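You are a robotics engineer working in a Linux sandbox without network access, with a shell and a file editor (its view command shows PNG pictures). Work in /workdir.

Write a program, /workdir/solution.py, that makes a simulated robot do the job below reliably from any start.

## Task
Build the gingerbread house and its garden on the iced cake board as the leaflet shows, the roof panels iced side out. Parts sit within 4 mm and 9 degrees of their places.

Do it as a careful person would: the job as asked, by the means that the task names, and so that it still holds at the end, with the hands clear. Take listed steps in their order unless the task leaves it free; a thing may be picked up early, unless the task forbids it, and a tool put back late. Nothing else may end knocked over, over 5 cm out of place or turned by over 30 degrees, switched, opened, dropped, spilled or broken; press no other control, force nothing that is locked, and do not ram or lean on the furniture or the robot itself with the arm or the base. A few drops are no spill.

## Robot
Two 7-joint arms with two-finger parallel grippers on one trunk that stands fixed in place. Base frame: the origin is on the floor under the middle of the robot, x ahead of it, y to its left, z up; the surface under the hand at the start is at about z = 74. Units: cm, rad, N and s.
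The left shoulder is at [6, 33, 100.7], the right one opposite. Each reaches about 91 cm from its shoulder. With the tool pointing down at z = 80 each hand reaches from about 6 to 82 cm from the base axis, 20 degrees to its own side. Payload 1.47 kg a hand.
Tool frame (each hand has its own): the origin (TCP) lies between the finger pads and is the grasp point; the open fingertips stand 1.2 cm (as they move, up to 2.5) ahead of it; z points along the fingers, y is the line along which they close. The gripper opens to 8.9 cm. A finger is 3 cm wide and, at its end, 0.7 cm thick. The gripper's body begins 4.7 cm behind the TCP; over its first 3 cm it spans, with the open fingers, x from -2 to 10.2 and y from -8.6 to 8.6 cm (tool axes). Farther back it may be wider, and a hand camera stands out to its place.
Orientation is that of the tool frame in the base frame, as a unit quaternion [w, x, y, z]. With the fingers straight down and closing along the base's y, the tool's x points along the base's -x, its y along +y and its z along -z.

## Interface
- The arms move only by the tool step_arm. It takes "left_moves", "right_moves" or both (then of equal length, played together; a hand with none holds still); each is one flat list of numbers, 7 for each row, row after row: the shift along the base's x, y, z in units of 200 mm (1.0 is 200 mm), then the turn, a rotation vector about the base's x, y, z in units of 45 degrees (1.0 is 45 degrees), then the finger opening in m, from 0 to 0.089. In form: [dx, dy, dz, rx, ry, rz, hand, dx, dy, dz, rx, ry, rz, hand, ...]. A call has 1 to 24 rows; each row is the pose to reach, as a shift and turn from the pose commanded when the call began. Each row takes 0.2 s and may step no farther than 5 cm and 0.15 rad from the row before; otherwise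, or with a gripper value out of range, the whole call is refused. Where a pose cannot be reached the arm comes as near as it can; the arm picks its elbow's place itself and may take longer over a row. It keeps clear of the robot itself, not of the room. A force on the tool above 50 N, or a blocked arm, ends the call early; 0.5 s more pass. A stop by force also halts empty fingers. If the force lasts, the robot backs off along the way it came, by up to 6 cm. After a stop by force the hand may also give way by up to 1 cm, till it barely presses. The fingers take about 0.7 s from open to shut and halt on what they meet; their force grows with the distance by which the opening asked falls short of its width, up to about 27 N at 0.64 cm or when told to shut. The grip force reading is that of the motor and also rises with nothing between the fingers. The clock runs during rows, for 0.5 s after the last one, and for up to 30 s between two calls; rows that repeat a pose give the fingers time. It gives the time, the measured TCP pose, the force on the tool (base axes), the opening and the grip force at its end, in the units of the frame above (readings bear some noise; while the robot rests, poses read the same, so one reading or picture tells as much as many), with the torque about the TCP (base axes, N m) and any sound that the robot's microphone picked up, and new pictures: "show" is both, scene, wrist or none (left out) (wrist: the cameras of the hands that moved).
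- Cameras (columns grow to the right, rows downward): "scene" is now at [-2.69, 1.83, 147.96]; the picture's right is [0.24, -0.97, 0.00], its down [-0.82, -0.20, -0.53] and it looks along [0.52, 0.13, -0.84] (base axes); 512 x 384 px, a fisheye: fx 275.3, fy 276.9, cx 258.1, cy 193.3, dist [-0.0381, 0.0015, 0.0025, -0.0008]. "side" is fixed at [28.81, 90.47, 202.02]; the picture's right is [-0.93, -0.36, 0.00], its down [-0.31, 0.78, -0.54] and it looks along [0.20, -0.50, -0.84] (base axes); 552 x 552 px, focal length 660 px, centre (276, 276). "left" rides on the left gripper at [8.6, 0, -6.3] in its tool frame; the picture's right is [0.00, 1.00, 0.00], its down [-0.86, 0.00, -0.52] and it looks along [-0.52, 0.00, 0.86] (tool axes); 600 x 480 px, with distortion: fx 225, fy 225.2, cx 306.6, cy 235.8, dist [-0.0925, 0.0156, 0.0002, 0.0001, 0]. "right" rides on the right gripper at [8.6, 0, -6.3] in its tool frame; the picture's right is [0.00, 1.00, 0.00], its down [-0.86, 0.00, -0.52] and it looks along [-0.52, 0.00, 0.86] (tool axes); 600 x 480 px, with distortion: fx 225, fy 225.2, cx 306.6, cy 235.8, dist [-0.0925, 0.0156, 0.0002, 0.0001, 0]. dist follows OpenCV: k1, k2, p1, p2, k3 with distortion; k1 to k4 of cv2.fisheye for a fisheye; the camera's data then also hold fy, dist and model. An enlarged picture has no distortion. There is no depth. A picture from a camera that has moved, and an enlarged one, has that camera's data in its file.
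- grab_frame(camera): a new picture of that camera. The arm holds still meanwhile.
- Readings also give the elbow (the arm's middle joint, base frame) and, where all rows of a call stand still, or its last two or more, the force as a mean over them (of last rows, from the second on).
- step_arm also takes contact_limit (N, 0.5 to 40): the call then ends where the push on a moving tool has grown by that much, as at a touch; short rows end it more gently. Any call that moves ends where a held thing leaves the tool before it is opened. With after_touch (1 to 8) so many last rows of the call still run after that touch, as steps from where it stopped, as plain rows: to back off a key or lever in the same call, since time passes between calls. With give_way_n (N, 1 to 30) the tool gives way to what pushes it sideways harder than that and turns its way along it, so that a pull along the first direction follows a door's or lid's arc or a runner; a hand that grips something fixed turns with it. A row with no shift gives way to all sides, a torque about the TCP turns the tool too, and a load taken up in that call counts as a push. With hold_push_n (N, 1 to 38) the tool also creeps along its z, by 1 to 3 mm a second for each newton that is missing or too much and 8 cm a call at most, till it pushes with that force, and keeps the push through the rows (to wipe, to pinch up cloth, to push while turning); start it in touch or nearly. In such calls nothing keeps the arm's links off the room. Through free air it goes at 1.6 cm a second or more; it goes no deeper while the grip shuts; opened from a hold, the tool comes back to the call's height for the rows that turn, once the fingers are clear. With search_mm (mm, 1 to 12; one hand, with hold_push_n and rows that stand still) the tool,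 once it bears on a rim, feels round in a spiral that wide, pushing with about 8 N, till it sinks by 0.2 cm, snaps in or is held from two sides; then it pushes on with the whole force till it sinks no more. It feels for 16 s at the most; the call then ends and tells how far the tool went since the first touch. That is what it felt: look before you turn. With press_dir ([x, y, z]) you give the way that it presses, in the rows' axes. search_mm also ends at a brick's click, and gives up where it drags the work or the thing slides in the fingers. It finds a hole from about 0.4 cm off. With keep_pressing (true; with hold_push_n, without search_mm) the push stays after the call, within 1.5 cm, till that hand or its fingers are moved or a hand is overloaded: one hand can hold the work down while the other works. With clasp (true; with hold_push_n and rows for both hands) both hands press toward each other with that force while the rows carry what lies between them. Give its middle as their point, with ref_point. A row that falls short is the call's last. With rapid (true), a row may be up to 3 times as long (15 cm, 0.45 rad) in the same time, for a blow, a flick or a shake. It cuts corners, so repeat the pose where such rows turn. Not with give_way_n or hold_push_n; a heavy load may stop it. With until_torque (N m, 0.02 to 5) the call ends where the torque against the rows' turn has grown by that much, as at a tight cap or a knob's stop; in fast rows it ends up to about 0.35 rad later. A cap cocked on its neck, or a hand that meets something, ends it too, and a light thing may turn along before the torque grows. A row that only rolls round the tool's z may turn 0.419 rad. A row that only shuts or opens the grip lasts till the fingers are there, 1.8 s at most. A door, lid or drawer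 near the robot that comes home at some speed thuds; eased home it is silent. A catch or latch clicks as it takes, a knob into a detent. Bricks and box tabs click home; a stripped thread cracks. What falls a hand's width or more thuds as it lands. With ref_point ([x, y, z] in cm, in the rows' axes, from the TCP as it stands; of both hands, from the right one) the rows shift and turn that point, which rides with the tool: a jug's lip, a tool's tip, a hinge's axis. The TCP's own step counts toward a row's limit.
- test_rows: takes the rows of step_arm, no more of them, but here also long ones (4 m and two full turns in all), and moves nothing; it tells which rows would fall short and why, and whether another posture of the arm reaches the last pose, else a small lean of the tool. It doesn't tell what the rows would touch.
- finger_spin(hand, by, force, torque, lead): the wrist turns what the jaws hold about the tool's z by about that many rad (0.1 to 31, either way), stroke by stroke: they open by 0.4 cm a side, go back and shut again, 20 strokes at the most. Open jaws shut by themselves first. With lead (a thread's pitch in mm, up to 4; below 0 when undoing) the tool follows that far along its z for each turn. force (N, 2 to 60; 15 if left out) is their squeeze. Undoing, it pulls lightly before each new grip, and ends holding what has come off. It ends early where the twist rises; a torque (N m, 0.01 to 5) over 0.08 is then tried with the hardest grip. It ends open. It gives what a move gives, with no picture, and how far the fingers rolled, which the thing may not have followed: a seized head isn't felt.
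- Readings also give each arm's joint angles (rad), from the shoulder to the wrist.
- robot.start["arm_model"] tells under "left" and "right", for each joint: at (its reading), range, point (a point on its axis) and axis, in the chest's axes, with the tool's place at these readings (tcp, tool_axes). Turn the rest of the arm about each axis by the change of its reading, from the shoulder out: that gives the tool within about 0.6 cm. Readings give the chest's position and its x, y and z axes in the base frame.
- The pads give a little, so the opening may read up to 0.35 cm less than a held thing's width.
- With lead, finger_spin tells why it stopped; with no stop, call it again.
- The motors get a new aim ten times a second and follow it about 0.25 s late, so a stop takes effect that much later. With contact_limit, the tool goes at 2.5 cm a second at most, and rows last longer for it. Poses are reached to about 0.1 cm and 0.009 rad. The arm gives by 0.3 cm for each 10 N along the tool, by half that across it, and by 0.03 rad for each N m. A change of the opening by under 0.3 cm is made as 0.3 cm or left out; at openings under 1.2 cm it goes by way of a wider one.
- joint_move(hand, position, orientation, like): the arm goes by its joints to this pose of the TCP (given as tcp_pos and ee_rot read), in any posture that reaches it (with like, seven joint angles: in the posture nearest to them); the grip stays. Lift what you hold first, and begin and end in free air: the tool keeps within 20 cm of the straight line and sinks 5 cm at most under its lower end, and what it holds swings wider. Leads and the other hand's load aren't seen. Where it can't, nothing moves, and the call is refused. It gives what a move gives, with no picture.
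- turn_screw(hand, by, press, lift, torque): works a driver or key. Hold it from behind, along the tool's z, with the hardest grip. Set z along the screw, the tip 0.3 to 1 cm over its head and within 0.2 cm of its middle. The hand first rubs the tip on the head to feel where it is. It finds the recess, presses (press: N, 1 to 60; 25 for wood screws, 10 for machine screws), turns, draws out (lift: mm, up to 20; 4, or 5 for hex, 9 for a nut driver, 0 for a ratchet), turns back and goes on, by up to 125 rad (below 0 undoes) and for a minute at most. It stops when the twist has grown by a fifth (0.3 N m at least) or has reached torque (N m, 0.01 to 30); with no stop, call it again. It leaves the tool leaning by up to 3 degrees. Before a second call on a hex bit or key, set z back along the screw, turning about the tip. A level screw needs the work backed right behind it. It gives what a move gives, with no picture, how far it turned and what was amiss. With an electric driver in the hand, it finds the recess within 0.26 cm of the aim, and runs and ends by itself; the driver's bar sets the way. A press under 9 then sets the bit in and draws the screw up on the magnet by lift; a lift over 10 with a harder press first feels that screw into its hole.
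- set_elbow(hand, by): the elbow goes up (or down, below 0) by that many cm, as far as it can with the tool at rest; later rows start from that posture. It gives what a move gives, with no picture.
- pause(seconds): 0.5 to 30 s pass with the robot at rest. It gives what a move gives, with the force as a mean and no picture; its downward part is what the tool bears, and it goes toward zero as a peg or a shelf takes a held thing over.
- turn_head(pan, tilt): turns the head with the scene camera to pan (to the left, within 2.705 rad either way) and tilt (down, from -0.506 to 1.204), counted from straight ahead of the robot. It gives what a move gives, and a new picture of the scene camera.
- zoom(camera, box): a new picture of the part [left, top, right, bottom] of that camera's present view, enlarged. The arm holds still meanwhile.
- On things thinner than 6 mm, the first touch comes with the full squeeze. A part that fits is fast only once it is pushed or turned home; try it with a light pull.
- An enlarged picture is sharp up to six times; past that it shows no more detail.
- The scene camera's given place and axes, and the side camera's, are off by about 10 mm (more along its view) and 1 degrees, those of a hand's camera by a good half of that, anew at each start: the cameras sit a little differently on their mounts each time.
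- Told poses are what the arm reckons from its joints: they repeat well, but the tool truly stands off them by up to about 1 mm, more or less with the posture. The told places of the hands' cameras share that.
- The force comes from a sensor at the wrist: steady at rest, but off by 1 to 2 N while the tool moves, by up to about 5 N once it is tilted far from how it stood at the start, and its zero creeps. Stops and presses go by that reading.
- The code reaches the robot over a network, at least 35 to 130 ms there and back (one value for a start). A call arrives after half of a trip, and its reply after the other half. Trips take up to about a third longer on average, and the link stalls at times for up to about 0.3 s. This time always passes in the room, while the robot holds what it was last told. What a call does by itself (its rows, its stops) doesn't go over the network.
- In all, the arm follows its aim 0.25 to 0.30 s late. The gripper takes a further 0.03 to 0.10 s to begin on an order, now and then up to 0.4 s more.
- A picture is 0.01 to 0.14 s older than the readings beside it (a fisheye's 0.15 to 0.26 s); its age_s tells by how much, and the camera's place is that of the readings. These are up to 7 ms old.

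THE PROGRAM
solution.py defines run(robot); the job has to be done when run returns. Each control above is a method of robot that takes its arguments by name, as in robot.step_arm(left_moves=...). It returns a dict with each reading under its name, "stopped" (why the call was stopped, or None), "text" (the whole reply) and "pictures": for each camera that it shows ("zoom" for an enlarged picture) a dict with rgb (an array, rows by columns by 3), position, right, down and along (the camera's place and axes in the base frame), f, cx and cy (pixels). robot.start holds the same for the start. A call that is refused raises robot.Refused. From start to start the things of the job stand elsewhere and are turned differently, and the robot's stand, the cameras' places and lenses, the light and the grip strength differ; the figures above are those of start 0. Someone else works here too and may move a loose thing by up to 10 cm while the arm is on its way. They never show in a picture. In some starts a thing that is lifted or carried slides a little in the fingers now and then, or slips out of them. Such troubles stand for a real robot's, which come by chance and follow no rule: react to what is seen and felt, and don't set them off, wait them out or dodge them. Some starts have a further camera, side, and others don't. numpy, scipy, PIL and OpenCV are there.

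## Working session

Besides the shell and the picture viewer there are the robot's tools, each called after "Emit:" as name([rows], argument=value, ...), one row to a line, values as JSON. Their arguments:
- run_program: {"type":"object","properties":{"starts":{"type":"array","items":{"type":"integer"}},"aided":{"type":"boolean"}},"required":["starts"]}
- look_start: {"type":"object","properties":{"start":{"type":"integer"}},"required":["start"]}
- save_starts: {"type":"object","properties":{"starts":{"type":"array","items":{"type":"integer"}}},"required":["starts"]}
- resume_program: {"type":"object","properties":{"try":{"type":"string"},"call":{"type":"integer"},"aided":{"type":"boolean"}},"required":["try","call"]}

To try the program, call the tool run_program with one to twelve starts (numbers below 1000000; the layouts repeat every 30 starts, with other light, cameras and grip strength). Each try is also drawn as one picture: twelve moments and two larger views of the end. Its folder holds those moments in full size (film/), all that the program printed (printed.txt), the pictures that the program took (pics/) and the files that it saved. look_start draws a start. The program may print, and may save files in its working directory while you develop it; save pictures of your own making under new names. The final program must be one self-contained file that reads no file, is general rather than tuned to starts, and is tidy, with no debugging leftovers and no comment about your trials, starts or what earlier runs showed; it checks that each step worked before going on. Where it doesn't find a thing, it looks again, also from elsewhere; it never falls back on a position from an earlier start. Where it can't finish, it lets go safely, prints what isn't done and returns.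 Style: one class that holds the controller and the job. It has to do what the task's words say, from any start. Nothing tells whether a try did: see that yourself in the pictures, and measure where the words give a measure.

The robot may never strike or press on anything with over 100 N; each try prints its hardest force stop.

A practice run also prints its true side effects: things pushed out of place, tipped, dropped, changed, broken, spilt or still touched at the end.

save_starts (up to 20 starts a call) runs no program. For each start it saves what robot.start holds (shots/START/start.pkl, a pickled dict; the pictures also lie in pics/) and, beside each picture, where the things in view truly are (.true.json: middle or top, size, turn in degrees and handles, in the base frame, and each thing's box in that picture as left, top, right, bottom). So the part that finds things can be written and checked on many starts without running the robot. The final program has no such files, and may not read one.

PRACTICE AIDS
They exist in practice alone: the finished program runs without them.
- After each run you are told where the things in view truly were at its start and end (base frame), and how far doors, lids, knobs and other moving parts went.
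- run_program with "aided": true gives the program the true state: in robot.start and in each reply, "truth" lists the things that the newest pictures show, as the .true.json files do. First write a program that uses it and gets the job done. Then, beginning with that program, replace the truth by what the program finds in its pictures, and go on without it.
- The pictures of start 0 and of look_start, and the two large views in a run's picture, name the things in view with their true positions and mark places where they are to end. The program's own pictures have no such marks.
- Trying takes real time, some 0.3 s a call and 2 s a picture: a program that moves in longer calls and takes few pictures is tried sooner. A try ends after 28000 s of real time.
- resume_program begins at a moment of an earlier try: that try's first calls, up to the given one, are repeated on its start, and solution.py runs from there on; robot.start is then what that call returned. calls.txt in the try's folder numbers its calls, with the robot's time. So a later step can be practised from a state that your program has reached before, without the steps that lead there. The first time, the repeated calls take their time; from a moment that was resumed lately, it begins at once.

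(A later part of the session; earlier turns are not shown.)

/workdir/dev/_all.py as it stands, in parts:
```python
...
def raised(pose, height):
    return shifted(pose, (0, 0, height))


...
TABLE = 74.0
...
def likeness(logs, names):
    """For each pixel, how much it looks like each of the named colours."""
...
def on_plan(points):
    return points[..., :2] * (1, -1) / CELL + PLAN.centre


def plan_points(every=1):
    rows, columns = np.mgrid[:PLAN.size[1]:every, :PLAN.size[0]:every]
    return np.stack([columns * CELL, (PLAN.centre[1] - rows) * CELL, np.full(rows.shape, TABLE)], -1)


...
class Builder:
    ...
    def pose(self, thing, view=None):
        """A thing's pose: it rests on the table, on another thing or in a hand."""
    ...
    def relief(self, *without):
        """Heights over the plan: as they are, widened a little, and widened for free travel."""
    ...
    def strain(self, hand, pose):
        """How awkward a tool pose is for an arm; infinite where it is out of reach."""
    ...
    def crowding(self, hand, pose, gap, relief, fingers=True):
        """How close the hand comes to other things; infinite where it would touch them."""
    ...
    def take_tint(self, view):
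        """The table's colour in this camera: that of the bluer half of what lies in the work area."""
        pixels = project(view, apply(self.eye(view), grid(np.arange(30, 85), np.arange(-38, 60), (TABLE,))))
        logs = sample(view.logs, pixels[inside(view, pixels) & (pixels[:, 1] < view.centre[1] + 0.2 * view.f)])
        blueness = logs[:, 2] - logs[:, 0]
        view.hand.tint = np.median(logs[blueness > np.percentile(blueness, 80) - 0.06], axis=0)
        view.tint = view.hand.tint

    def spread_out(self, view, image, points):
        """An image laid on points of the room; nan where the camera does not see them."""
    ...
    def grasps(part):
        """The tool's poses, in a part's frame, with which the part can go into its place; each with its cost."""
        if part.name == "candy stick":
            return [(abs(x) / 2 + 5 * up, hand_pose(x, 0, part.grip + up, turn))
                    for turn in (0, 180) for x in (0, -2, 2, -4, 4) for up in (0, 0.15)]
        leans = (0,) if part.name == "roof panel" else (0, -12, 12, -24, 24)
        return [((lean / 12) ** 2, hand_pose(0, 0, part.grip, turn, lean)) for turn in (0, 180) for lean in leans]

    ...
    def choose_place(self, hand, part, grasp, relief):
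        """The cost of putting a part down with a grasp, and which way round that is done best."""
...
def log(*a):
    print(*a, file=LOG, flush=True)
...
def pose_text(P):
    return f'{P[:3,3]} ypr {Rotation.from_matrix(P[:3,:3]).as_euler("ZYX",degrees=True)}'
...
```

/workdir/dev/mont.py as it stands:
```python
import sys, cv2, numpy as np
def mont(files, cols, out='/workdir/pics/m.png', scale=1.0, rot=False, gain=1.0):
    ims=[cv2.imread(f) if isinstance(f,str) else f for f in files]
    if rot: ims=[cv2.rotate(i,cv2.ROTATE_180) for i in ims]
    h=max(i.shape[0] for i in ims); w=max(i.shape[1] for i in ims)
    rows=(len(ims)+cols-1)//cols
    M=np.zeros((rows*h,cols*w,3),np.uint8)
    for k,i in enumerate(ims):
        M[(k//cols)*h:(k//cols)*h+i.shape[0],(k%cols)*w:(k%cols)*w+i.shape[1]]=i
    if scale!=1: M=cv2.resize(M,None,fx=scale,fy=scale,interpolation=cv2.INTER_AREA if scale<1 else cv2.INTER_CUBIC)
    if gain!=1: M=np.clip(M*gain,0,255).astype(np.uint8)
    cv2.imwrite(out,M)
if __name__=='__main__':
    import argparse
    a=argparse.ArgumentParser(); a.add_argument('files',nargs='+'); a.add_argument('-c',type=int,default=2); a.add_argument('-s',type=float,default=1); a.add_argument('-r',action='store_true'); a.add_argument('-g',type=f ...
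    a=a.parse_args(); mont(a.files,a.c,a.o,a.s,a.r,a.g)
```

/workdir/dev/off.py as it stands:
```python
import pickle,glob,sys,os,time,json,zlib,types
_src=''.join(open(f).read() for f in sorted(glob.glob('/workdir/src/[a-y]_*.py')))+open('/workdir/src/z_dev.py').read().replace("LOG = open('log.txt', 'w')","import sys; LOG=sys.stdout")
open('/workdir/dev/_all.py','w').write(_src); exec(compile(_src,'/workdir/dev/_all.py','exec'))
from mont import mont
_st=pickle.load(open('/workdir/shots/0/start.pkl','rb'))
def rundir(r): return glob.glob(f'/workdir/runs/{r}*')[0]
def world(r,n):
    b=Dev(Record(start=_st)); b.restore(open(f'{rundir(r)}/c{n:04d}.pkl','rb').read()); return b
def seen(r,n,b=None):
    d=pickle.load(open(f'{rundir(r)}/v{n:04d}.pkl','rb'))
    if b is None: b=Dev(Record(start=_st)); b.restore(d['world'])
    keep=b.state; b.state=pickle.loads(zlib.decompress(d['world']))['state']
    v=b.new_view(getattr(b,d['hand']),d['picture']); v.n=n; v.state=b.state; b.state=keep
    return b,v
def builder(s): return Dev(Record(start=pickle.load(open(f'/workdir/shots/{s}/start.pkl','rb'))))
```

View /workdir/pics/m.png

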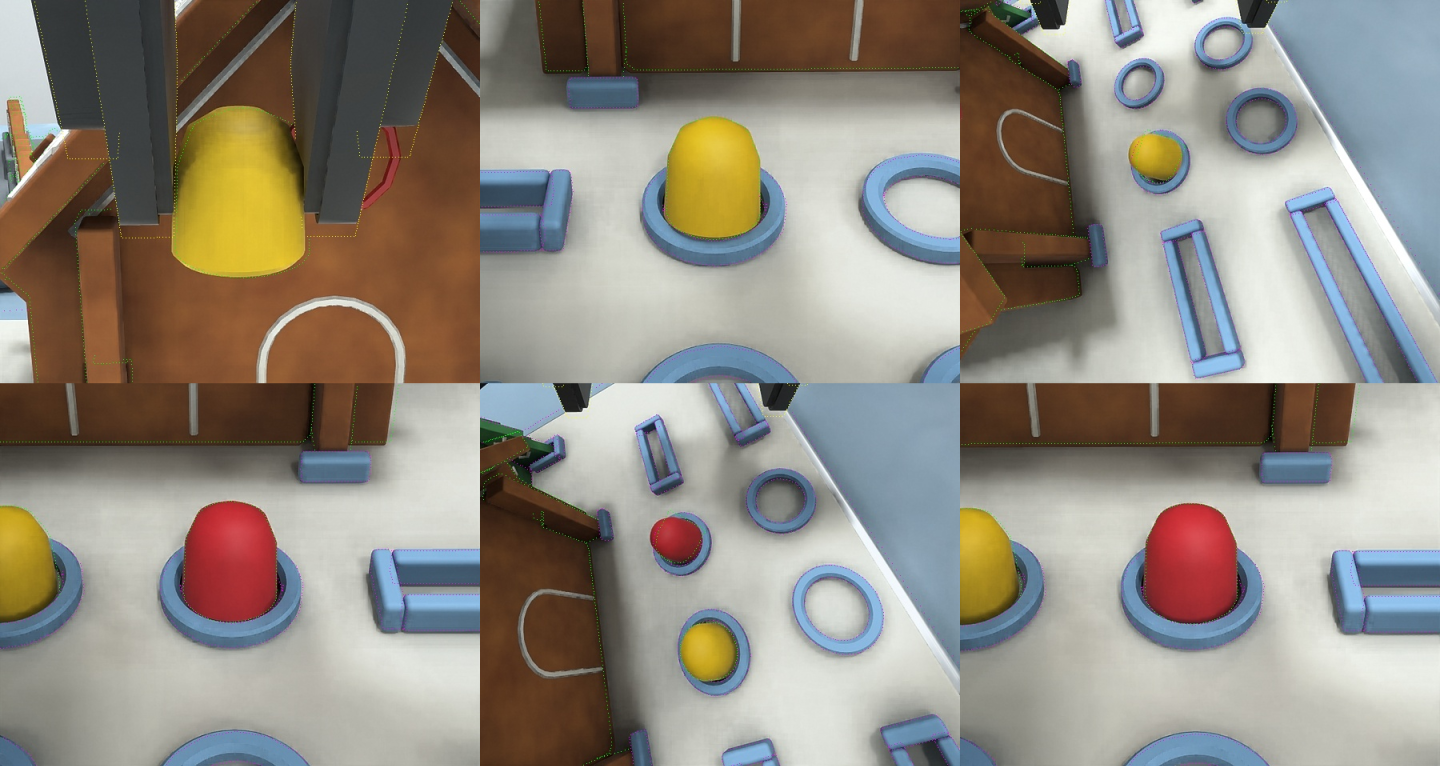

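```bash
cd /workdir/runs; for s in 30 33 6 37 38 39; do echo "--- $s"; python - <<EOF
import re
L=open('025_start$s/log.txt').read().split('\n')
for i,l in enumerate(L):
    if 'verify' in l and 'gumdrop' in l and any('sank' in x for x in L[i-5:i]):
        back=L[max(0,i-22):i]
        plan=[x for x in back if ' plan ' in x][-1]; g=[x for x in back if 'gripped' in x][-1]
        inh=[x for x in back if 'reach 0.3' in x][-1]; brd=[x for x in back if 'fit board' in x][-2]; sank=[x for x in back if 'sank' in x][-1]
        print(l.split()[1][:3], plan.split()[2][0], re.findall(r'\[[^\]]*\]',plan)[-1], g.split()[1:], 'B',re.findall(r'\[[^\]]*\]',brd)[-1], 'H',re.findall(r'\[[^\]]*\]',inh)[-1], 'left',sank.split(']')[1].split()[0], 'V',re.findall(r'\[[^\]]*\]',L[i-1])[-1], re.findall(r'v\[(\d+)',L[i-1])[0])
EOF
done | sed 's/  */ /g'; python ../dev/mont.py 025_start{30,31,33,35,37,38,39,6}/leaflet.png -c 4 -s 0.7
```

```text
--- 30
yel l [-120. 36. 180.] ['1.52', '1.68', '3.9'] B [-0.01 0.21 -0. ] H [ 0.04 -0.05 0.07 5.62 -3.32 0. ] left 0.1 V [-0.02 -0. 0.06 -6.37 0.13 -0. ] 389
yel l [ -90. 30. -180.] ['1.6', '1.73', '2.7'] B [-0. 0.2 0.01] H [ 0.01 -0.09 0.06 4.61 -0.52 -0. ] left 0.01 V [-0.06 0.01 0.01 2.01 0.33 -0. ] 435
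red l [-105. 30. 180.] ['1.56', '1.68', '2.7'] B [-0.03 0.21 -0.03] H [ 0.04 -0.07 0.07 4.29 -0.73 0. ] left 0.05 V [-0.03 -0.04 0.05 -8.24 0.13 -0. ] 493
red l [ 45. 30. -180.] ['1.6', '1.73', '2.3'] B [-0. 0.19 0. ] H [ 0.01 0.05 0.02 -3.2 3.02 0. ] left -0.0 V [-0.03 0.05 -0.01 -6.08 -0.53 -0. ] 536
pur r [ -15. 0. -180.] ['1.6', '1.73', '3.2'] B [-0.06 0.04 0. ] H [ 0.09 0.02 -0.09 0.64 6.37 0. ] left 0.14 V [-0.01 0.08 0.02 1.12 -0.41 -0. ] 565
ora r [105. -0. 180.] ['1.6', '1.73', '3.4'] B [-0.05 0.06 -0.02] H [ 0.04 -0.09 -0. -0.78 -0.52 0. ] left 0.08 V [ 0. 0.08 0.02 2.56 -2.73 -0. ] 590
--- 33
yel l [-75. 30. 180.] ['1.6', '1.72', '2.7'] B [-0.06 -0.15 -0.09] H [-0.04 0.01 0.14 2.46 -0.01 -0. ] left 0.17 V [ 0.01 -0.03 -0.01 1.01 0.22 0. ] 406
red r [ 15. -48. -180.] ['1.52', '1.65', '2.5'] B [ 0. -0.06 -0.02] H [ 0.03 0.04 -0.01 0.36 0.43 0. ] left -0.02 V [ 0.01 -0.01 0.02 0.26 0.06 0. ] 455
pur r [ 0. -0. 180.] ['1.56', '1.67', '3.2'] B [ 0. -0.02 -0.01] H [ 0.01 -0.06 -0.04 -0.39 4.09 -0. ] left 0.15 V [ 0.03 0.07 -0.03 1.3 0.17 -0. ] 488
ora l [-165. -12. -180.] ['1.56', '1.67', '2.7'] B [-0.07 -0.16 -0.08] H [-0.05 -0.1 -0.02 -0.17 -1.98 0. ] left 0.12 V [ 0.03 -0.02 0.04 -4.39 2.93 0. ] 558
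--- 6
yel r [-90. 30. 180.] ['1.52', '1.68', '3.2'] B [ 0.06 -0.09 -0. ] H [-0.06 0.1 0.02 -0.34 1.94 0. ] left -0.02 V [-0.02 0.01 -0. 1.86 0.41 0. ] 343
red r [ -15. 30. -180.] ['1.52', '1.6', '2.6'] B [ 0.07 -0.11 -0.01] H [-0.11 -0.05 0.06 0.75 0.25 0. ] left 0.15 V [-0.05 0.17 -0.14 4.49 0.38 0. ] 373
pur r [ -90. -0. -180.] ['1.6', '1.73', '2.5'] B [ 0.07 -0.11 0.01] H [-0.08 0.13 0.04 0.12 0.8 0. ] left 0.01 V [ 0.01 0.04 0. 3.87 0.01 -0. ] 401
ora r [ -90. -6. -180.] ['1.6', '1.73', '2.6'] B [ 0.09 -0.1 -0.01] H [-0.02 0.19 0.01 0.48 -2.72 0. ] left 0.05 V [-0.03 -0. 0.01 1.19 3.39 -0. ] 428
--- 37
yel r [-90. 48. 180.] ['1.56', '1.71', '3.0'] B [ 0.15 -0.03 -0.06] H [-0.04 0. 0.03 2.52 -0.62 0. ] left 0.14 V [-0.06 0.08 -0.01 -0.57 -0.85 -0. ] 377
red r [-75. 24. 180.] ['1.56', '1.71', '2.8'] B [ 0.11 -0.05 -0.07] H [-0.09 0.14 0.08 0.52 -0.6 -0. ] left 0.17 V [-0.02 -0.07 0.01 1.57 0.47 -0. ] 404
pur l [-105. 18. 180.] ['1.6', '1.67', '2.3'] B [-0.08 -0.13 -0.06] H [ 0.03 0.15 0.08 -0.62 -1.42 -0. ] left 0.13 V [-0.04 0.06 0.01 2.51 -0.29 0. ] 433
ora l [ -15. -36. -180.] ['1.6', '1.67', '3.0'] B [-0.04 -0.19 -0.12] H [ 0.08 -0.04 -0.01 0.24 0.35 0. ] left -0.01 V [-0.01 0.02 0.02 0.35 -0.12 -0. ] 457
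--- 38
--- 39
yel l [ 90. 36. 180.] ['1.6', '1.72', '3.3'] B [ 0.03 0.01 -0.04] H [ 0.01 0. 0.08 -5.11 -0.15 0. ] left 0.07 V [-0.04 -0.05 -0.01 1.65 0.2 -0. ] 335
red l [-150. 30. -180.] ['1.6', '1.69', '2.4'] B [ 0.02 0.02 -0.05] H [-0. 0.01 0.08 2.58 -3.37 0. ] left 0.04 V [-0. -0.1 0.03 0.98 0.26 0. ] 359
pur r [ -75. 0. -180.] ['1.6', '1.72', '2.3'] B [-0.05 0.04 -0.04] H [0.01 0.04 0.02 0.42 0.79 0. ] left -0.03 V [-0.02 0.03 -0.01 2.98 2.38 -0. ] 383
ora r [ 0. 12. -180.] ['1.6', '1.69', '2.8'] B [-0.04 0.05 -0.05] H [-0.14 0.05 0.02 0.6 -0.19 0. ] left 0.02 V [ 0.01 -0.04 0.02 2.08 1.37 -0. ] 405
```

View /workdir/pics/m.png

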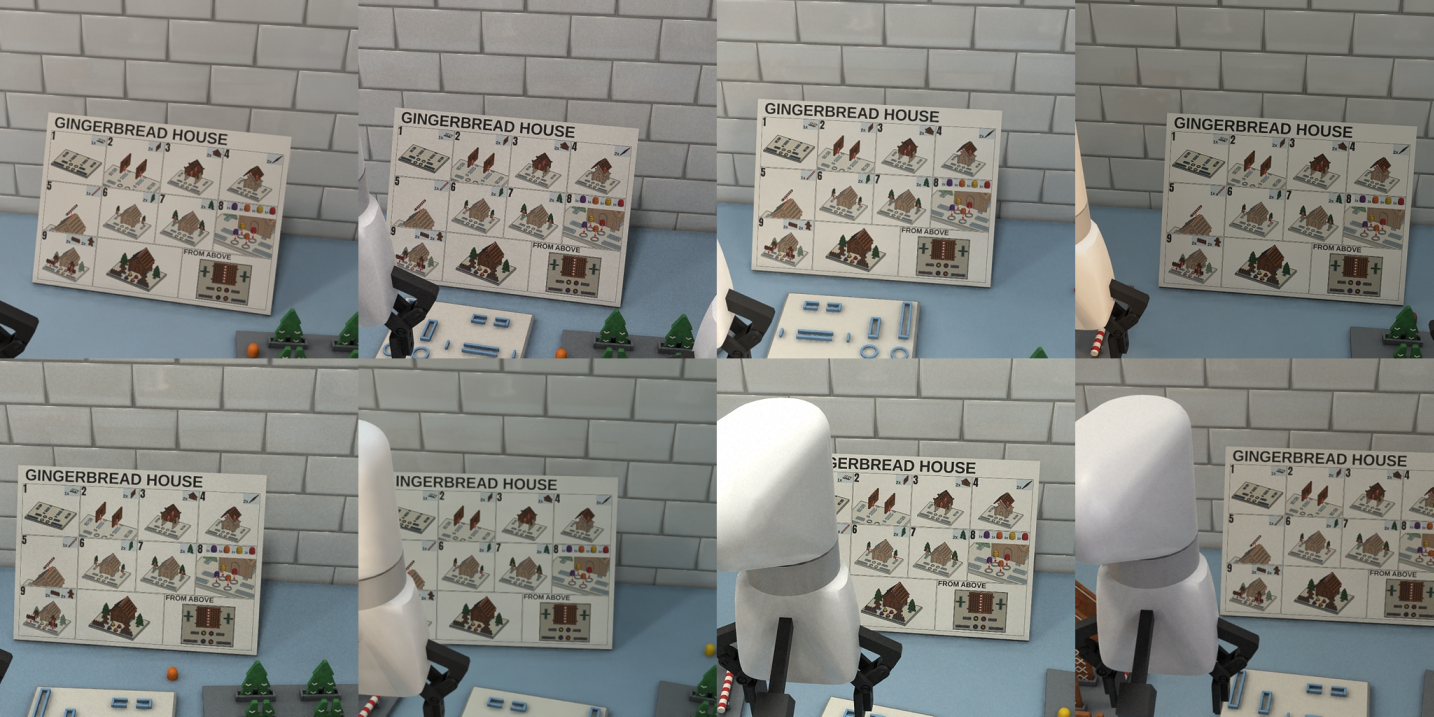

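```bash
cd /workdir/runs; python - <<'EOF'
import re
def show(s,pat,before,after):
    L=[l for l in open(f'025_start{s}/log.txt').read().split('\n') if 'servo' not in l]
    i=[k for k,l in enumerate(L) if re.search(pat,l)][0]
    print('---',s,pat)
    for l in L[i-before:i+after]: print(re.sub(' +',' ',l)[:170])
show(33,'TROUBLE the tree top',3,18)
show(33,'TROUBLE the fence has',3,30)
EOF
```

```text
--- 33 TROUBLE the tree top
 coverage 0.83 true-belief [-0.01 -0.01 0.02] yaw -0.6 tilt 0
 gripped 0 0.59 27.6
 #333 stopped: stopped in row 6 (right hand): the held thing left the tool; the commanded pose is now the
TROUBLE the tree top has slipped out of the fingers
== #334 t=814 cpu=89 real=1196 trouble
 fit tree top v[339, 342, 344] reach 0.6 support 0.73 moved [-0.05 -0.27 0.04 -0.69 1.44 -0.73] true-belief [-0.03 0.03 -0.08] yaw 0.5 tilt 0
 located 1.92 0.73 [ 70.43 -30.11 75.1 ] ypr [-74.45 0.31 0.88]
 fit tree top v[339, 342, 344] reach 0.6 support 0.17 moved [-0.21 0.01 -0.52 0.46 1.01 2.9 ] true-belief [-0.08 -0.04 -0.81] yaw 0.2 tilt 0
 located 1.86 0.17 [ 69.91 -28.72 81.38] ypr [105.8 27.98 177.27]
 fit tree top v[339, 342, 344] reach 0.6 support 0.23 moved [-0.28 -0.01 -0.64 0. 5.36 -2.53] true-belief [ 0.28 -0.09 -1.07] yaw -3.2 tilt 0
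 located 1.82 0.23 [ 70.77 -31.47 81.12] ypr [109.24 -25.39 175.9 ]
 misplacement 38.25 74.8
 plan 0.6 right [ 70.43 -30.11 75.1 ] ypr [-74.45 0.31 0.88] [0. 0. 7.8] ypr [ -0. 0. 180.]
 fit tree top v[346] reach 0.3 support 0.92 moved [-0.07 0.03 -0. -0. -0. -1.05] true-belief [ 0.04 -0. -0.08] yaw 1.5 tilt 0
 coverage 0.86 true-belief [ 0.04 -0. -0.08] yaw 1.5 tilt 0
 gripped 0 0.59 27.6
 hover 0.59 27.3 true-belief [ 0.03 0. -0.07] yaw -0.2 tilt 0
 fit board v[354] reach 0.6 support 0.94 moved [-0.04 -0.01 -0.12 0.07 -0.06 0.01] true-belief [ 0.02 -0.02 0.08] yaw -0.4 tilt 0
 sank [ 0.04 -0.03 -0. 0. -0.34 -0.43] 0.0 [0.7, -1.3, 1.5] true-belief [ 0.03 -0.02 -0.08] yaw 0.2 tilt 0
 fit board v[363] reach 0.6 support 0.93 moved [ 0.03 -0.02 -0.06 0.12 -0.05 0.05] true-belief [-0. 0. 0.02] yaw -0.4 tilt 0
 fit tree top v[363] reach 0.5 support 1.00 moved [ 0.04 0.03 -0.02 -0.11 -0.84 0.21] true-belief [ 0.05 -0.02 -0.06] yaw 0.4 tilt 0
--- 33 TROUBLE the fence has
 coverage 0.95 true-belief [-0.02 0.05 -0.05] yaw -0.4 tilt 0
 gripped 0 0.59 27.6
 #590 stopped: stopped in row 6 (right hand): the held thing left the tool; the commanded pose is now the
TROUBLE the fence has slipped out of the fingers
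== #591 t=1386 cpu=141 real=2224 trouble
 fit fence v[597, 600, 603] reach 0.6 support 0.67 moved [ 0.05 -0. 0.17 -1.26 -3.68 0.12] true-belief [-0.07 -0.04 -0.55] yaw -0.8 tilt 0
 located 1.98 0.67 [ 54.46 -34.91 77.71] ypr [-74.24 -3.39 179.67]
 fit fence v[597, 600, 603] reach 0.6 support 0.84 moved [-0.08 0.06 -0.23 0.14 1.56 -0.01] true-belief [ 0.02 -0.05 0.35] yaw -0.4 tilt 0
 located 1.97 0.84 [ 54.41 -34.94 74.61] ypr [105.42 -0.1 1.27]
 fit fence v[597, 600, 603] reach 0.6 support 0.39 moved [ 0.28 0.04 -0.07 -0.5 -1.71 -2.74] true-belief [ 0.12 -0.05 -0.61] yaw 4.5 tilt 0
 located 1.92 0.39 [ 54.71 -35.59 75.85] ypr [100.48 36.76 -6.97]
 misplacement 27.93 74.9
 plan 3.2 right [ 54.41 -34.94 74.61] ypr [105.42 -0.1 1.27] [0. 0. 3.9] ypr [180. 0. 180.]
 fit fence v[606] reach 0.3 support 0.78 moved [ 0. 0.03 -0. -0. 0. 0.12] true-belief [ 0.02 -0.08 0.35] yaw -0.5 tilt 0
 coverage 0.9 true-belief [ 0.02 -0.08 0.35] yaw -0.5 tilt 0
 missed [-0.01 -0.1 -0.04 0.24 -0.12 0.1 ] 1.36 28.5
TROUBLE the fence did not come between the fingers
== #612 t=1427 cpu=148 real=2289 trouble
 fit fence v[615, 618, 621] reach 0.6 support 0.85 moved [-0.19 -0.1 -0.31 -1.3 6.5 1.24] true-belief [-0.03 0.08 0.3 ] yaw -0.4 tilt 0
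 located 1.97 0.85 [ 54.39 -35. 74.66] ypr [-74.61 -0.98 -1.39]
 fit fence v[615, 618, 621] reach 0.6 support 0.79 moved [-0.07 -0.02 0.41 0.49 5.69 -0.68] true-belief [ 0.05 0.06 -0.87] yaw -0.5 tilt 0
 located 1.96 0.79 [ 54.47 -34.91 77.39] ypr [ 105.52 3.35 -178.2 ]
 fit fence v[615, 618, 621] reach 0.6 support 0.59 moved [ 0.23 0.04 0.73 5.32 -15.94 0.22] true-belief [ 0.04 0.04 -0.58] yaw -0.1 tilt 0
 located 1.97 0.59 [ 54.53 -35.11 77.65] ypr [ 105.12 -9.2 -178.79]
 fit fence v[615, 618, 621] reach 0.6 support 0.84 moved [-0.04 0.01 0.02 0.17 0.77 -0.14] true-belief [ 0.03 -0.08 0.33] yaw -0.4 tilt 0
 located 1.97 0.84 [ 54.39 -34.99 74.63] ypr [105.41 0.67 1.44]
 misplacement 27.96 74.9
 plan 3.2 right [ 54.39 -35. 74.66] ypr [-74.61 -0.98 -1.39] [0. 0. 3.9] ypr [ -0. 0. 180.]
 fit fence v[624] reach 0.3 support 0.90 moved [-0.07 -0. 0. 0. 0. 0.25] true-belief [0.04 0.09 0.3 ] yaw -0.6 tilt 0
 coverage 0.92 true-belief [0.04 0.09 0.3 ] yaw -0.6 tilt 0
 gripped 0 0.59 27.1
 hover 0.59 27.5 true-belief [0.2 0.07 0.06] yaw -0.2 tilt 1
 fit board v[633] reach 0.6 support 0.89 moved [ 0.02 -0.03 -0.02 -0.05 -0.01 -0.05] true-belief [-0.02 -0.02 -0.02] yaw -0.3 tilt 0
```

```bash
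cd /workdir/dev; ls ../runs/025_start31/c*.pkl ../runs/025_start35/c*.pkl | tr '\n' ' '; cat > t20.py <<'EOF'
from off import *
def planpic(b,k=2):
    r=b.relief().exact; im=np.zeros(r.shape+(3,),np.uint8); im[b.table]=(90,60,30); im[b.barred]=(0,0,120)
    h=np.clip((r-TABLE)*18+90,0,255); m=(r>TABLE+0.2)&~b.barred; im[m]=np.stack([h,h,h],-1)[m]
    for p in b.parts:
        if p.soft and p.local is not None: cv2.circle(im,tuple(np.int32(on_plan(b.pose(p)[:3,3]))),4,{'y':(0,255,255),'r':(0,0,255),'p':(255,0,255),'o':(0,140,255)}[p.name[0]],-1)
    for h in b.hands: cv2.circle(im,tuple(np.int32(on_plan(h.shoulder))),6,(0,255,0),-1)
    return cv2.rotate(im,cv2.ROTATE_90_COUNTERCLOCKWISE)
if __name__=='__main__':
    ims=[]
    for r,n in (('025_start31',101),('025_start35',121)):
        b=world(r,n); ims.append(planpic(b))
        for t in b.plates+[p for p in b.parts if p.soft]: print(t.name, None if t.local is None else pose_text(b.pose(t)), getattr(t.on,'name',None))
    mont(ims,2)
EOF
python t20.py
```

```text
../runs/025_start31/c0051.pkl ../runs/025_start31/c0085.pkl ../runs/025_start31/c0087.pkl ../runs/025_start31/c0089.pkl ../runs/025_start31/c0091.pkl ../runs/025_start31/c0093.pkl ../runs/025_start31/c0095.pkl ../runs/025_start31/c0097.pkl ../runs/025_start31/c0099.pkl ../runs/025_start31/c0101.pkl ../runs/025_start35/c0052.pkl ../runs/025_start35/c0085.pkl ../runs/025_start35/c0121.pkl board [68.77 19.28 74.  ] ypr [174.92   0.     0.  ] None
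house rack [65.14 53.66 74.  ] ypr [-64.08   0.     0.  ] None
garden rack [ 64.49 -10.89  74.  ] ypr [-89.86   0.     0.  ] None
yellow gumdrop [38. -9. 74.] ypr [15.  0.  0.] None
red gumdrop [ 36. -17.  74.] ypr [-75.   0.   0.] None
purple gumdrop [ 66.53 -22.04  75.  ] ypr [0. 0. 0.] garden rack
orange gumdrop [72.9   2.64 74.  ] ypr [-0.  0.  0.] None
board [48.2  10.16 74.  ] ypr [-17.28   0.     0.  ] None
house rack [69.62 41.18 74.  ] ypr [-86.35   0.     0.  ] None
garden rack [ 64.86 -20.95  74.  ] ypr [-89.57   0.     0.  ] None
yellow gumdrop [ 65.84 -11.38  75.  ] ypr [0.25 0.   0.  ] garden rack
red gumdrop [ 82.93 -17.99  74.  ] ypr [0. 0. 0.] None
purple gumdrop [ 39.76 -29.9   74.  ] ypr [0. 0. 0.] None
orange gumdrop [ 58.44 -32.99  75.  ] ypr [0.25 0.   0.  ] garden rack
```

View /workdir/pics/m.png

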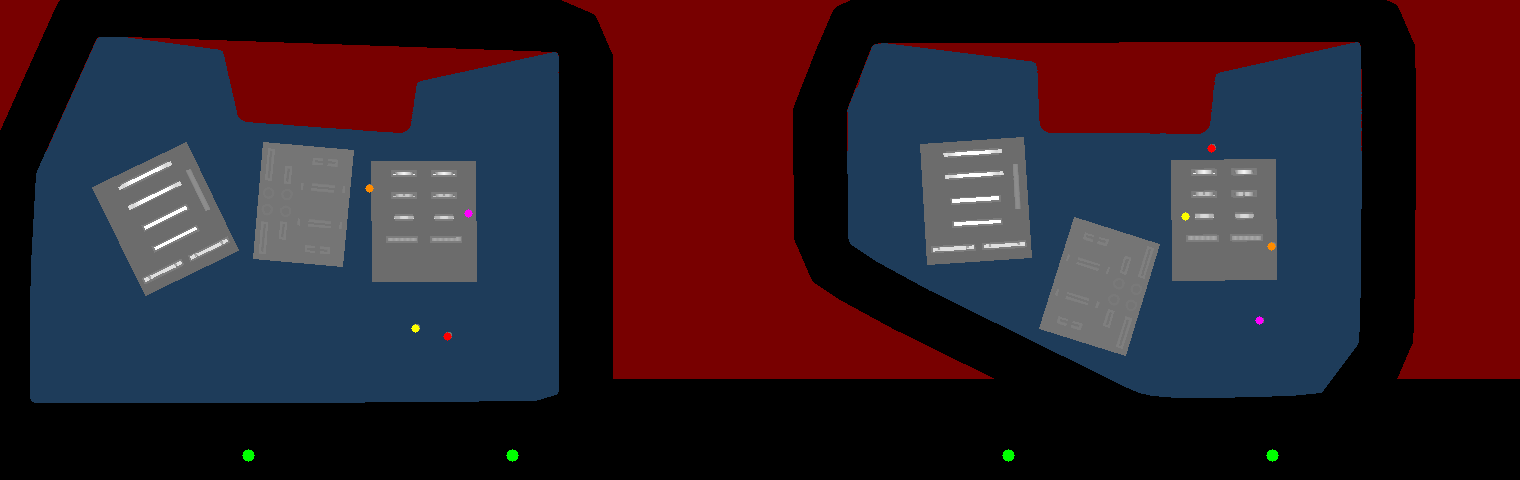

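```bash
cd /workdir/dev; cat > t21.py <<'EOF'
from t20 import *
r='025_start35'
b=world(r,52)
ns=sorted(int(f[-8:-4]) for f in glob.glob(rundir(r)+'/v*.pkl'))[:4]
vs=[seen(r,n,b)[1] for n in ns]
for v in vs: b.take_tint(v)
floor=plan_points()
stack = np.array([b.spread_out(view, likeness(view.logs - view.tint, ["table", "icing", "rack"])[..., 0].copy(), floor) for view in vs])
bare=np.any(stack>0.5,axis=0); im=np.zeros(bare.shape+(3,),np.uint8); im[np.any(np.isfinite(stack),axis=0)]=80; im[bare]=(255,150,0)
mont([v.rgb[::-1,::-1,::-1] for v in vs]+[cv2.resize(cv2.rotate(im,cv2.ROTATE_90_COUNTERCLOCKWISE),(600,380))],3,scale=0.8)
b=world(r,85)
p=b.parts[0]; relief=b.relief(p)
for c,g in b.grasps(p):
    pose=b.pose(p)@g; print(round(c,1), b.strain(b.left,pose).round(1), b.strain(b.left,raised(pose,6)).round(1), b.crowding(b.left,pose,3.0,relief), b.choose_place(b.left,p,g,relief)[0])
EOF
python t21.py
```

```text
0.0 0.0 0.0 inf 0.0
1.0 0.0 0.0 inf 0.0
1.0 0.0 0.0 inf 0.0
4.0 0.0 0.0 inf 0.0
4.0 0.0 0.0 inf 0.0
0.0 0.0 0.0 inf 0.0
1.0 0.0 0.0 inf 0.0
1.0 0.0 0.0 inf 0.0
4.0 0.0 0.0 inf 0.0
4.0 0.0 0.0 inf 0.0
```

View /workdir/pics/m.png

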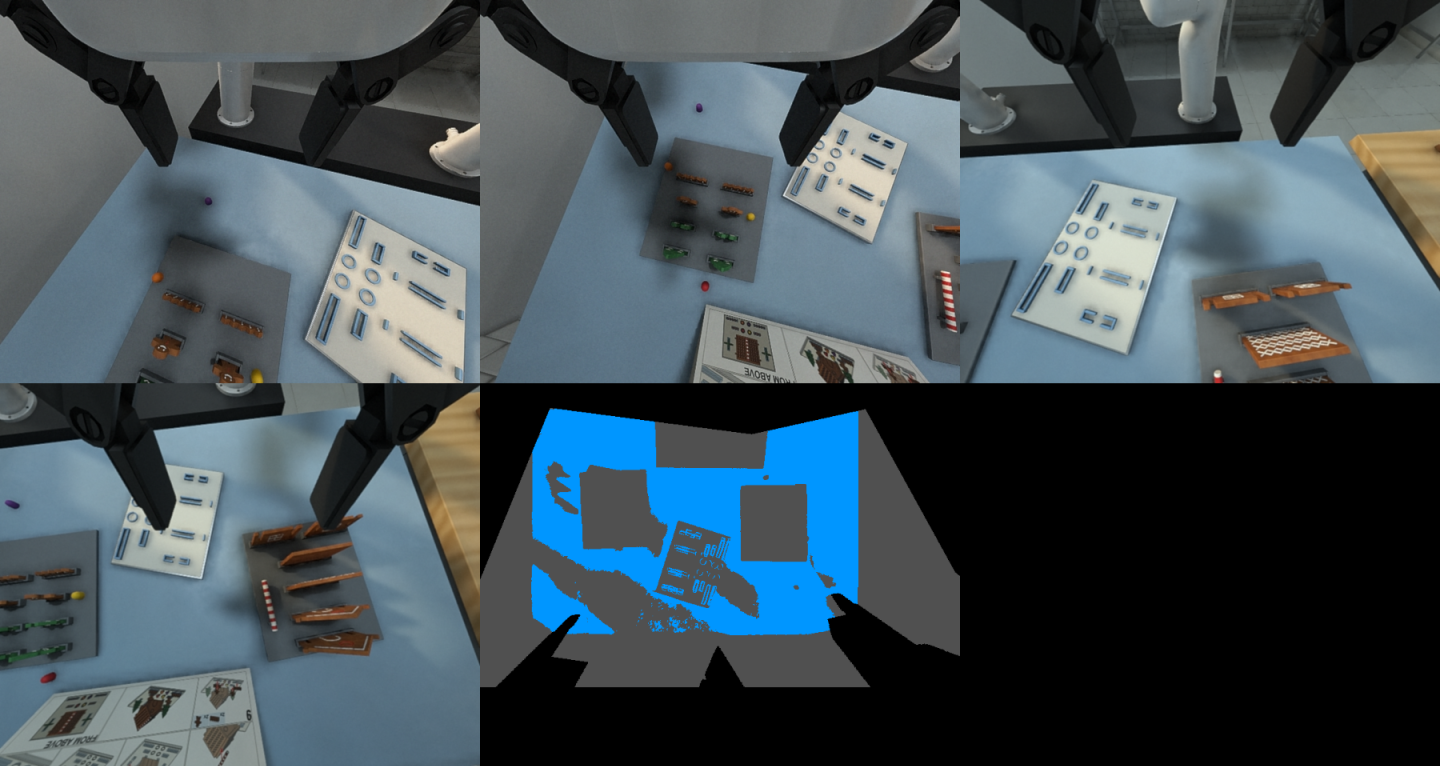

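```bash
cd /workdir/dev; cat > t22.py <<'EOF'
from t20 import *
import warnings; warnings.simplefilter('ignore')
ims=[]
for r in sorted(glob.glob('/workdir/runs/025*')):
    r=r.split('/')[-1]
    n0=sorted(int(f[-8:-4]) for f in glob.glob(rundir(r)+'/c*.pkl'))[0]
    b=world(r,n0)
    ns=sorted(int(f[-8:-4]) for f in glob.glob(rundir(r)+'/v*.pkl'))[:4]
    vs=[seen(r,n,b)[1] for n in ns]
    for v in vs: b.take_tint(v)
    floor=plan_points()
    stack = np.array([b.spread_out(v, (v.logs - v.tint)@np.float32([-1,0,1]), floor) for v in vs])
    m=np.nanmax(stack,axis=0)
    im=np.zeros(m.shape+(3,),np.uint8)
    for th,c in ((-9,(60,60,60)),(-0.28,(0,0,200)),(-0.22,(0,200,200)),(-0.16,(0,200,0)),(-0.1,(255,100,0))): im[m>th]=c
    ims.append(cv2.rotate(im,cv2.ROTATE_90_COUNTERCLOCKWISE))
mont(ims,4,scale=0.5)
EOF
python t22.py
```

```text
(no output)
```

View /workdir/pics/m.png

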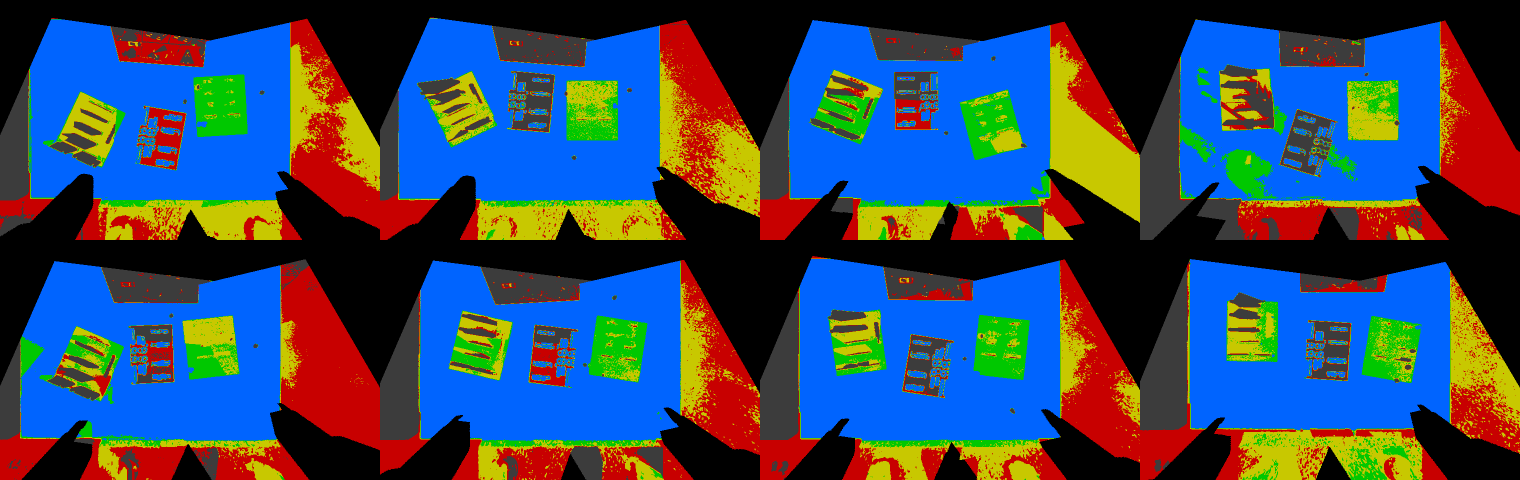

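```bash
cd /workdir/runs; python - <<'EOF'
import re
def show(s,pat,before,after,k=0):
    L=[l for l in open(f'025_start{s}/log.txt').read().split('\n') if 'servo' not in l]
    i=[k for k,l in enumerate(L) if re.search(pat,l)][k]
    print('---',s,pat)
    for l in L[i-before:i+after]: print(re.sub(' +',' ',l)[:170])
show(38,'put candy stick',36,1)
show(38,'TROUBLE the candy',14,1)
EOF
grep -E 'verify' 025_start38/log.txt | tail -19 | cut -c1-110;  grep -E -A1 'verify candy' 025_start39/log.txt | cut -c1-110; grep -E 'fit candy' 025_start39/log.txt | head -9 | sed 's/  */ /g'
```

```text
   verify wall 0.9 0.87 true-belief [-0.14 -0.13 -0.1 ] yaw -0.6 tilt 0
   verify wall 0.89 0.85 true-belief [-0.16 -0.11 -0.04] yaw -0.3 tilt 0
   verify gable 0.89 0.94 true-belief [ 0.19 -0.05 -0.04] yaw -0.2 tilt 0
   verify gable 0.87 0.95 true-belief [ 0.17 -0.05 -0.05] yaw -0.6 tilt 0
   verify roof panel 0.15 0.73 true-belief [ -1.14  -0.58 -12.89] yaw 8.8 tilt 74
   verify roof panel 0.56 0.76 true-belief [-0.18 -0.08 -0.18] yaw -0.4 tilt 45
   verify candy stick 0.05 0.0 true-belief [ 0.05  5.65 -5.97] yaw -0.1 tilt 101
   verify candy stick 0.81 0.66 true-belief [-0.16 -0.01 -0.15] yaw -0.3 tilt 11
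   misplacement 0.08 0.6
--
   verify candy stick 0.85 0.76 true-belief [ 0.32 -0.04 -0.04] yaw 0.2 tilt 11
   misplacement 0.41 0.5
 fit candy stick v[210] reach 0.3 support 0.71 moved [ 0.11 -0.04 0. -0. 0. -0.06] true-belief [-0.05 0.02 -0. ] yaw 0.3 tilt 10
 fit candy stick v[225] reach 0.5 support 0.81 moved [ 0.07 0.04 -0.01 -0.01 0.48 0.28] true-belief [-0.16 -0.01 -0.15] yaw -0.3 tilt 11
 fit candy stick v[519] reach 0.5 support 0.85 moved [-0.38 0.1 -0.12 -0.02 -0.02 0.51] true-belief [ 0.32 -0.04 -0.04] yaw 0.2 tilt 11Traceback (most recent call last):
  File "<stdin>", line 7, in <module>
  File "<stdin>", line 4, in show
IndexError: list index out of range
```

```bash
cd /workdir/runs; cat > ../dev/show.py <<'EOF'
import re,sys,glob
def show(r,pat,before,after,k=0):
    L=[l for l in open(glob.glob(f'/workdir/runs/{r}*')[0]+'/log.txt').read().split('\n') if 'servo' not in l]
    i=[j for j,l in enumerate(L) if re.search(pat,l)][k]
    for l in L[max(i-before,0):i+after]: print(re.sub(' +',' ',l)[:165])
a=sys.argv; show(a[1],a[2],int(a[3]),int(a[4]),int(a[5]) if len(a)>5 else 0)
EOF
python ../dev/show.py 025_start38 'TROUBLE the candy' 40 1; python ../dev/show.py 025_start39 'misplacement 0.41' 1 10
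```

```text
 fit gable v[185] reach 0.5 support 0.87 moved [ 0.04 0.06 -0.05 0.82 -1.26 0.4 ] true-belief [ 0.17 -0.05 -0.05] yaw -0.6 tilt 0
 verify gable 0.87 0.95 true-belief [ 0.17 -0.05 -0.05] yaw -0.6 tilt 0
 misplacement 0.08 1.5
== #185 t=482 cpu=65 real=686 put gable
 icing -1 0.7677304 188
 plan 0.5 left [54.38 45.36 75. ] ypr [-103.79 0. 0. ] [0. 0. 8.3] ypr [180. 0. 180.]
 fit house rack v[190] reach 0.6 support 0.90 moved [ 0.01 0.03 -0.22 -0.04 0.14 0.1 ] 
 coverage 0.98 true-belief [0. 0.1 0. ] yaw -0.3 tilt 0
 gripped 0 0.64 27.4
 hover 0.6 27.7 true-belief [ 0.06 0.09 -2.31] yaw 0.5 tilt 33
 fit board v[198] reach 0.6 support 0.87 moved [-0.02 -0.01 -0. 0.17 -0.02 -0.03] true-belief [ 0.11 -0.07 -0.04] yaw -0.2 tilt 0
 sank [-0.01 -0.01 0.19 0.13 0.14 0.04] -0.15 [-1.3, 1.0, 0.5] true-belief [ 0.03 -0.49 -2.3 ] yaw -0.1 tilt 41
 fit board v[208] reach 0.6 support 0.76 moved [ 0.02 -0.02 -0.02 0.12 0.05 0.03] true-belief [ 0.09 -0.05 -0.02] yaw -0.2 tilt 0
 fit roof panel v[208] reach 0.5 support 0.15 moved [ 0. -0.11 0. -0.93 0.11 -0.02] true-belief [ -1.14 -0.58 -12.89] yaw 8.8 tilt 74
 verify roof panel 0.15 0.73 true-belief [ -1.14 -0.58 -12.89] yaw 8.8 tilt 74
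== #208 t=532 cpu=69 real=773 put roof panel
 icing -1 0.77437145 210
 plan 4.8 left [60.04 43.96 75. ] ypr [-103.69 0. 0. ] [0. 0. 8.3] ypr [180. 0. 180.]
 fit house rack v[212] reach 0.6 support 0.97 moved [-0.02 -0.02 -0.17 0.06 0.01 -0.03] 
 coverage 0.99 true-belief [-0.04 0.07 0. ] yaw -0.3 tilt 0
 gripped 0 0.64 27.1
 hover 0.6 27.2 true-belief [ 0.03 0.02 -0.26] yaw 0.1 tilt 34
 fit board v[220] reach 0.6 support 0.88 moved [ 0.03 0.02 0.01 -0.01 0.08 0.03] true-belief [ 0.06 -0.07 -0.05] yaw -0.3 tilt 0
 sank [ 0.04 -0.05 -0.05 -0.06 -0.05 -0.1 ] 0.07 [-0.4, 0.3, 2.8] true-belief [ 0.05 0.05 -0.25] yaw -0.4 tilt 34
 fit board v[227] reach 0.6 support 0.89 moved [ 0.01 0.02 -0.01 -0.01 0.07 0.01] true-belief [ 0.05 -0.09 -0.03] yaw -0.3 tilt 0
 fit roof panel v[227] reach 0.5 support 0.56 moved [ 0.19 0.03 -0.01 -0.32 0.37 0.56] true-belief [-0.18 -0.08 -0.18] yaw -0.4 tilt 45
 verify roof panel 0.56 0.76 true-belief [-0.18 -0.08 -0.18] yaw -0.4 tilt 45
 misplacement 0.23 0.7
== #227 t=578 cpu=73 real=861 put roof panel
 plan 0.4 left [60.18 33.24 76.3 ] ypr [-13.71 0. 0. ] [0. 0. 2.] ypr [ -0. 0. 180.]
 fit house rack v[230] reach 0.6 support 0.91 moved [-0.06 -0.02 -0.25 0.06 -0.07 0. ] 
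 fit candy stick v[230] reach 0.3 support 0.73 moved [ 0.08 -0.03 0. 0. 0. -0.08] true-belief [ 0.06 -0.05 -0. ] yaw -0.2 tilt 10
 coverage 0.74 true-belief [ 0.06 -0.05 -0. ] yaw -0.2 tilt 10
 gripped 0 1.08 28.0
 hover 1.08 27.8 true-belief [ 0.03 -0.04 0. ] yaw -0.1 tilt 11
 fit board v[238] reach 0.6 support 0.74 moved [-0.05 0.03 -0.05 0.09 -0.02 -0.08] true-belief [ 0.1 -0.11 0.01] yaw -0.2 tilt 0
 sank [ 0. -0. 0.14 -0.09 -0.08 -0.14] -0.14 [-0.2, 0.3, -0.5] true-belief [ 0.01 -0.05 0.03] yaw -0.4 tilt 11
 fit board v[245] reach 0.6 support 0.73 moved [-0.01 0. -0.08 0.08 0.04 -0.02] true-belief [ 0.11 -0.11 0.04] yaw -0.2 tilt 0
 fit candy stick v[245] reach 0.5 support 0.05 moved [-0.02 0.13 0.01 0. 0.18 -0.11] true-belief [ 0.05 5.65 -5.97] yaw -0.1 tilt 101
 verify candy stick 0.05 0.0 true-belief [ 0.05 5.65 -5.97] yaw -0.1 tilt 101
TROUBLE the candy stick does not sit in its place
 verify roof panel 0.96 0.84 true-belief [-0.08 -0.21 0. ] yaw 0.8 tilt 45
 misplacement 0.41 1.6
 fit candy stick v[519] reach 0.5 support 0.85 moved [-0.38 0.1 -0.12 -0.02 -0.02 0.51] true-belief [ 0.32 -0.04 -0.04] yaw 0.2 tilt 11
 verify candy stick 0.85 0.76 true-belief [ 0.32 -0.04 -0.04] yaw 0.2 tilt 11
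 misplacement 0.41 0.5
 fit tree foot v[519] reach 0.5 support 0.00 moved [0. 0. 0. 0. 0. 0.] true-belief [ 0.08 -0.02 -0.07] yaw -0.3 tilt 0
 verify tree foot 0.0 0.51 true-belief [ 0.08 -0.02 -0.07] yaw -0.3 tilt 0
 fit tree foot v[519] reach 0.5 support 0.00 moved [0. 0. 0. 0. 0. 0.] true-belief [ 0.03 -0.03 -0.07] yaw 0.7 tilt 0
 verify tree foot 0.0 0.69 true-belief [ 0.03 -0.03 -0.07] yaw 0.7 tilt 0
 fit tree top v[519] reach 0.5 support 0.70 moved [ 0.18 0.03 -0.08 1.55 0.46 -0.75] true-belief [-0.09 0.16 -0. ] yaw 1.4 tilt 0
 verify tree top 0.7 0.56 true-belief [-0.09 0.16 -0. ] yaw 1.4 tilt 0
```

```bash
cd /workdir/runs; python - <<'EOF'
import re,glob,collections
D=collections.defaultdict(list)
for f in sorted(glob.glob('025*/log.txt')):
    L=open(f).read().split('\n'); phase='put'
    for i,l in enumerate(L):
        if l.startswith('==') and 'back' in l: phase='rev'
        m=re.match(r'\s+verify ([a-z ]+) ([\d.]+) ([\d.]+)',l)
        if m:
            nv=len(re.search(r'v\[([^\]]*)\]',L[i-1]).group(1).split(','))
            mp=L[i+1].split()[1] if 'misplacement' in L[i+1] else '-'
            D[(phase,m.group(1).split()[-1])].append(f"{m.group(2)}/{mp}"+(f"({nv})" if phase=='rev' else ''))
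for k in sorted(D): print(k,' '.join(x.replace('0.','.') for x in D[k]))
EOF
```

```text
('put', 'fence') .89/.12 .96/.19 .93/.16 .92/.05 .95/.06 .89/.1 1.0/.17 .92/.09 .89/.13 .89/.07
('put', 'foot') .87/.06 1.0/.02 .95/.17 1.0/.07 1.0/.13 1.0/.19 1.0/.04 1.0/.11 1.0/.02 .93/.19
('put', 'gable') .96/.07 .95/.1 .96/.09 .95/.14 .95/.15 .95/.18 .89/.1 .87/.08 .9/.11 .91/.09 .91/.08 .96/.13
('put', 'gumdrop') .96/.07 .99/.06 1.0/.07 .97/.06 .91/.08 .99/.08 .97/.03 .97/.02 .94/.08 1.0/.05 .98/.1 1.0/.07 .88/.07 1.0/.03 .99/.06 1.0/.1 .92/.04 1.0/.05 .99/.02 .97/.22 .97/.05 .97/.03
('put', 'man') .79/.09 1.0/.14 .85/.16 .94/.11 1.0/.05 .85/.06 1.0/.15 .94/.08 .83/.04 .92/.13
('put', 'panel') .66/.19 .81/.1 .72/.15 .7/.19 .54/.13 .74/.32 .15/- .56/.23 .64/.07 .41/.11 .5/.07 .65/.16
('put', 'stick') .85/.25 .81/.05 .86/.21 .05/- .81/.08 .83/.25
('put', 'top') 1.0/.15 .89/.08 1.0/.04 1.0/.04 1.0/.11 1.0/.16 1.0/.15 1.0/.04 1.0/.16 .9/.13
('put', 'wall') .98/.17 1.0/.12 1.0/.12 .98/.14 1.0/.17 .95/.12 .9/.12 .89/.18 .85/.18 .98/.16 .96/.12 .97/.09
('rev', 'fence') 1.0/.15(1) .87/.12(1) .0/-(1) .87/.18(1) .97/.1(1) .61/.23(1) .89/.13(1) .86/.23(1) .89/.16(1) .91/.23(1)
('rev', 'foot') .0/-(1) .0/-(1) .0/-(1) .0/-(1) .0/-(1) .0/-(1) .0/-(1) .0/-(1) .0/-(1) .0/-(1)
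('rev', 'gable') .0/-(1) .93/.14(1) .0/-(1) .89/.23(1) .0/-(1) .98/.06(1) .0/-(1) .72/.21(1) .0/-(1) .84/.16(1)
('rev', 'gumdrop') 1.0/.03(1) 1.0/.03(1) 1.0/.03(1) 1.0/.01(1) 1.0/.05(1) 1.0/.04(1) 1.0/.02(1) 1.0/.03(1) 1.0/.03(1) 1.0/.06(1) .96/.04(1) .95/.01(1) 1.0/.06(1) 1.0/.01(1) 1.0/.06(1) 1.0/.07(1) 1.0/.03(1) 1.0/.07(1) 1.0/.04(1) 1.0/.03(1)
('rev', 'man') .86/.13(1) .91/.07(1) .94/.14(1) .93/.13(1) .92/.14(1) .83/.19(1) .84/.15(1) .92/.14(1) .9/.13(1) .77/.07(1)
('rev', 'panel') .92/.12(1) .75/.17(1) .98/.23(1) .98/.34(1) .98/.11(1) .35/-(1) .96/.2(1) .96/.41(1) 1.0/.33(1) .92/.2(1)
('rev', 'stick') .76/.23(1) .89/.29(1) .78/.35(1) .85/.41(1) .88/.25(1)
('rev', 'top') .76/.06(1) 1.0/.15(1) .75/.13(1) .78/.13(1) .76/.11(1) .84/.27(1) .7/.22(1) .72/.2(1) .73/.1(1) .76/.24(1)
('rev', 'wall') .0/-(1) .0/-(1) .0/-(1) .0/-(1) .0/-(1) .0/-(1) .0/-(1) .0/-(1) .0/-(1) .0/-(1)
```

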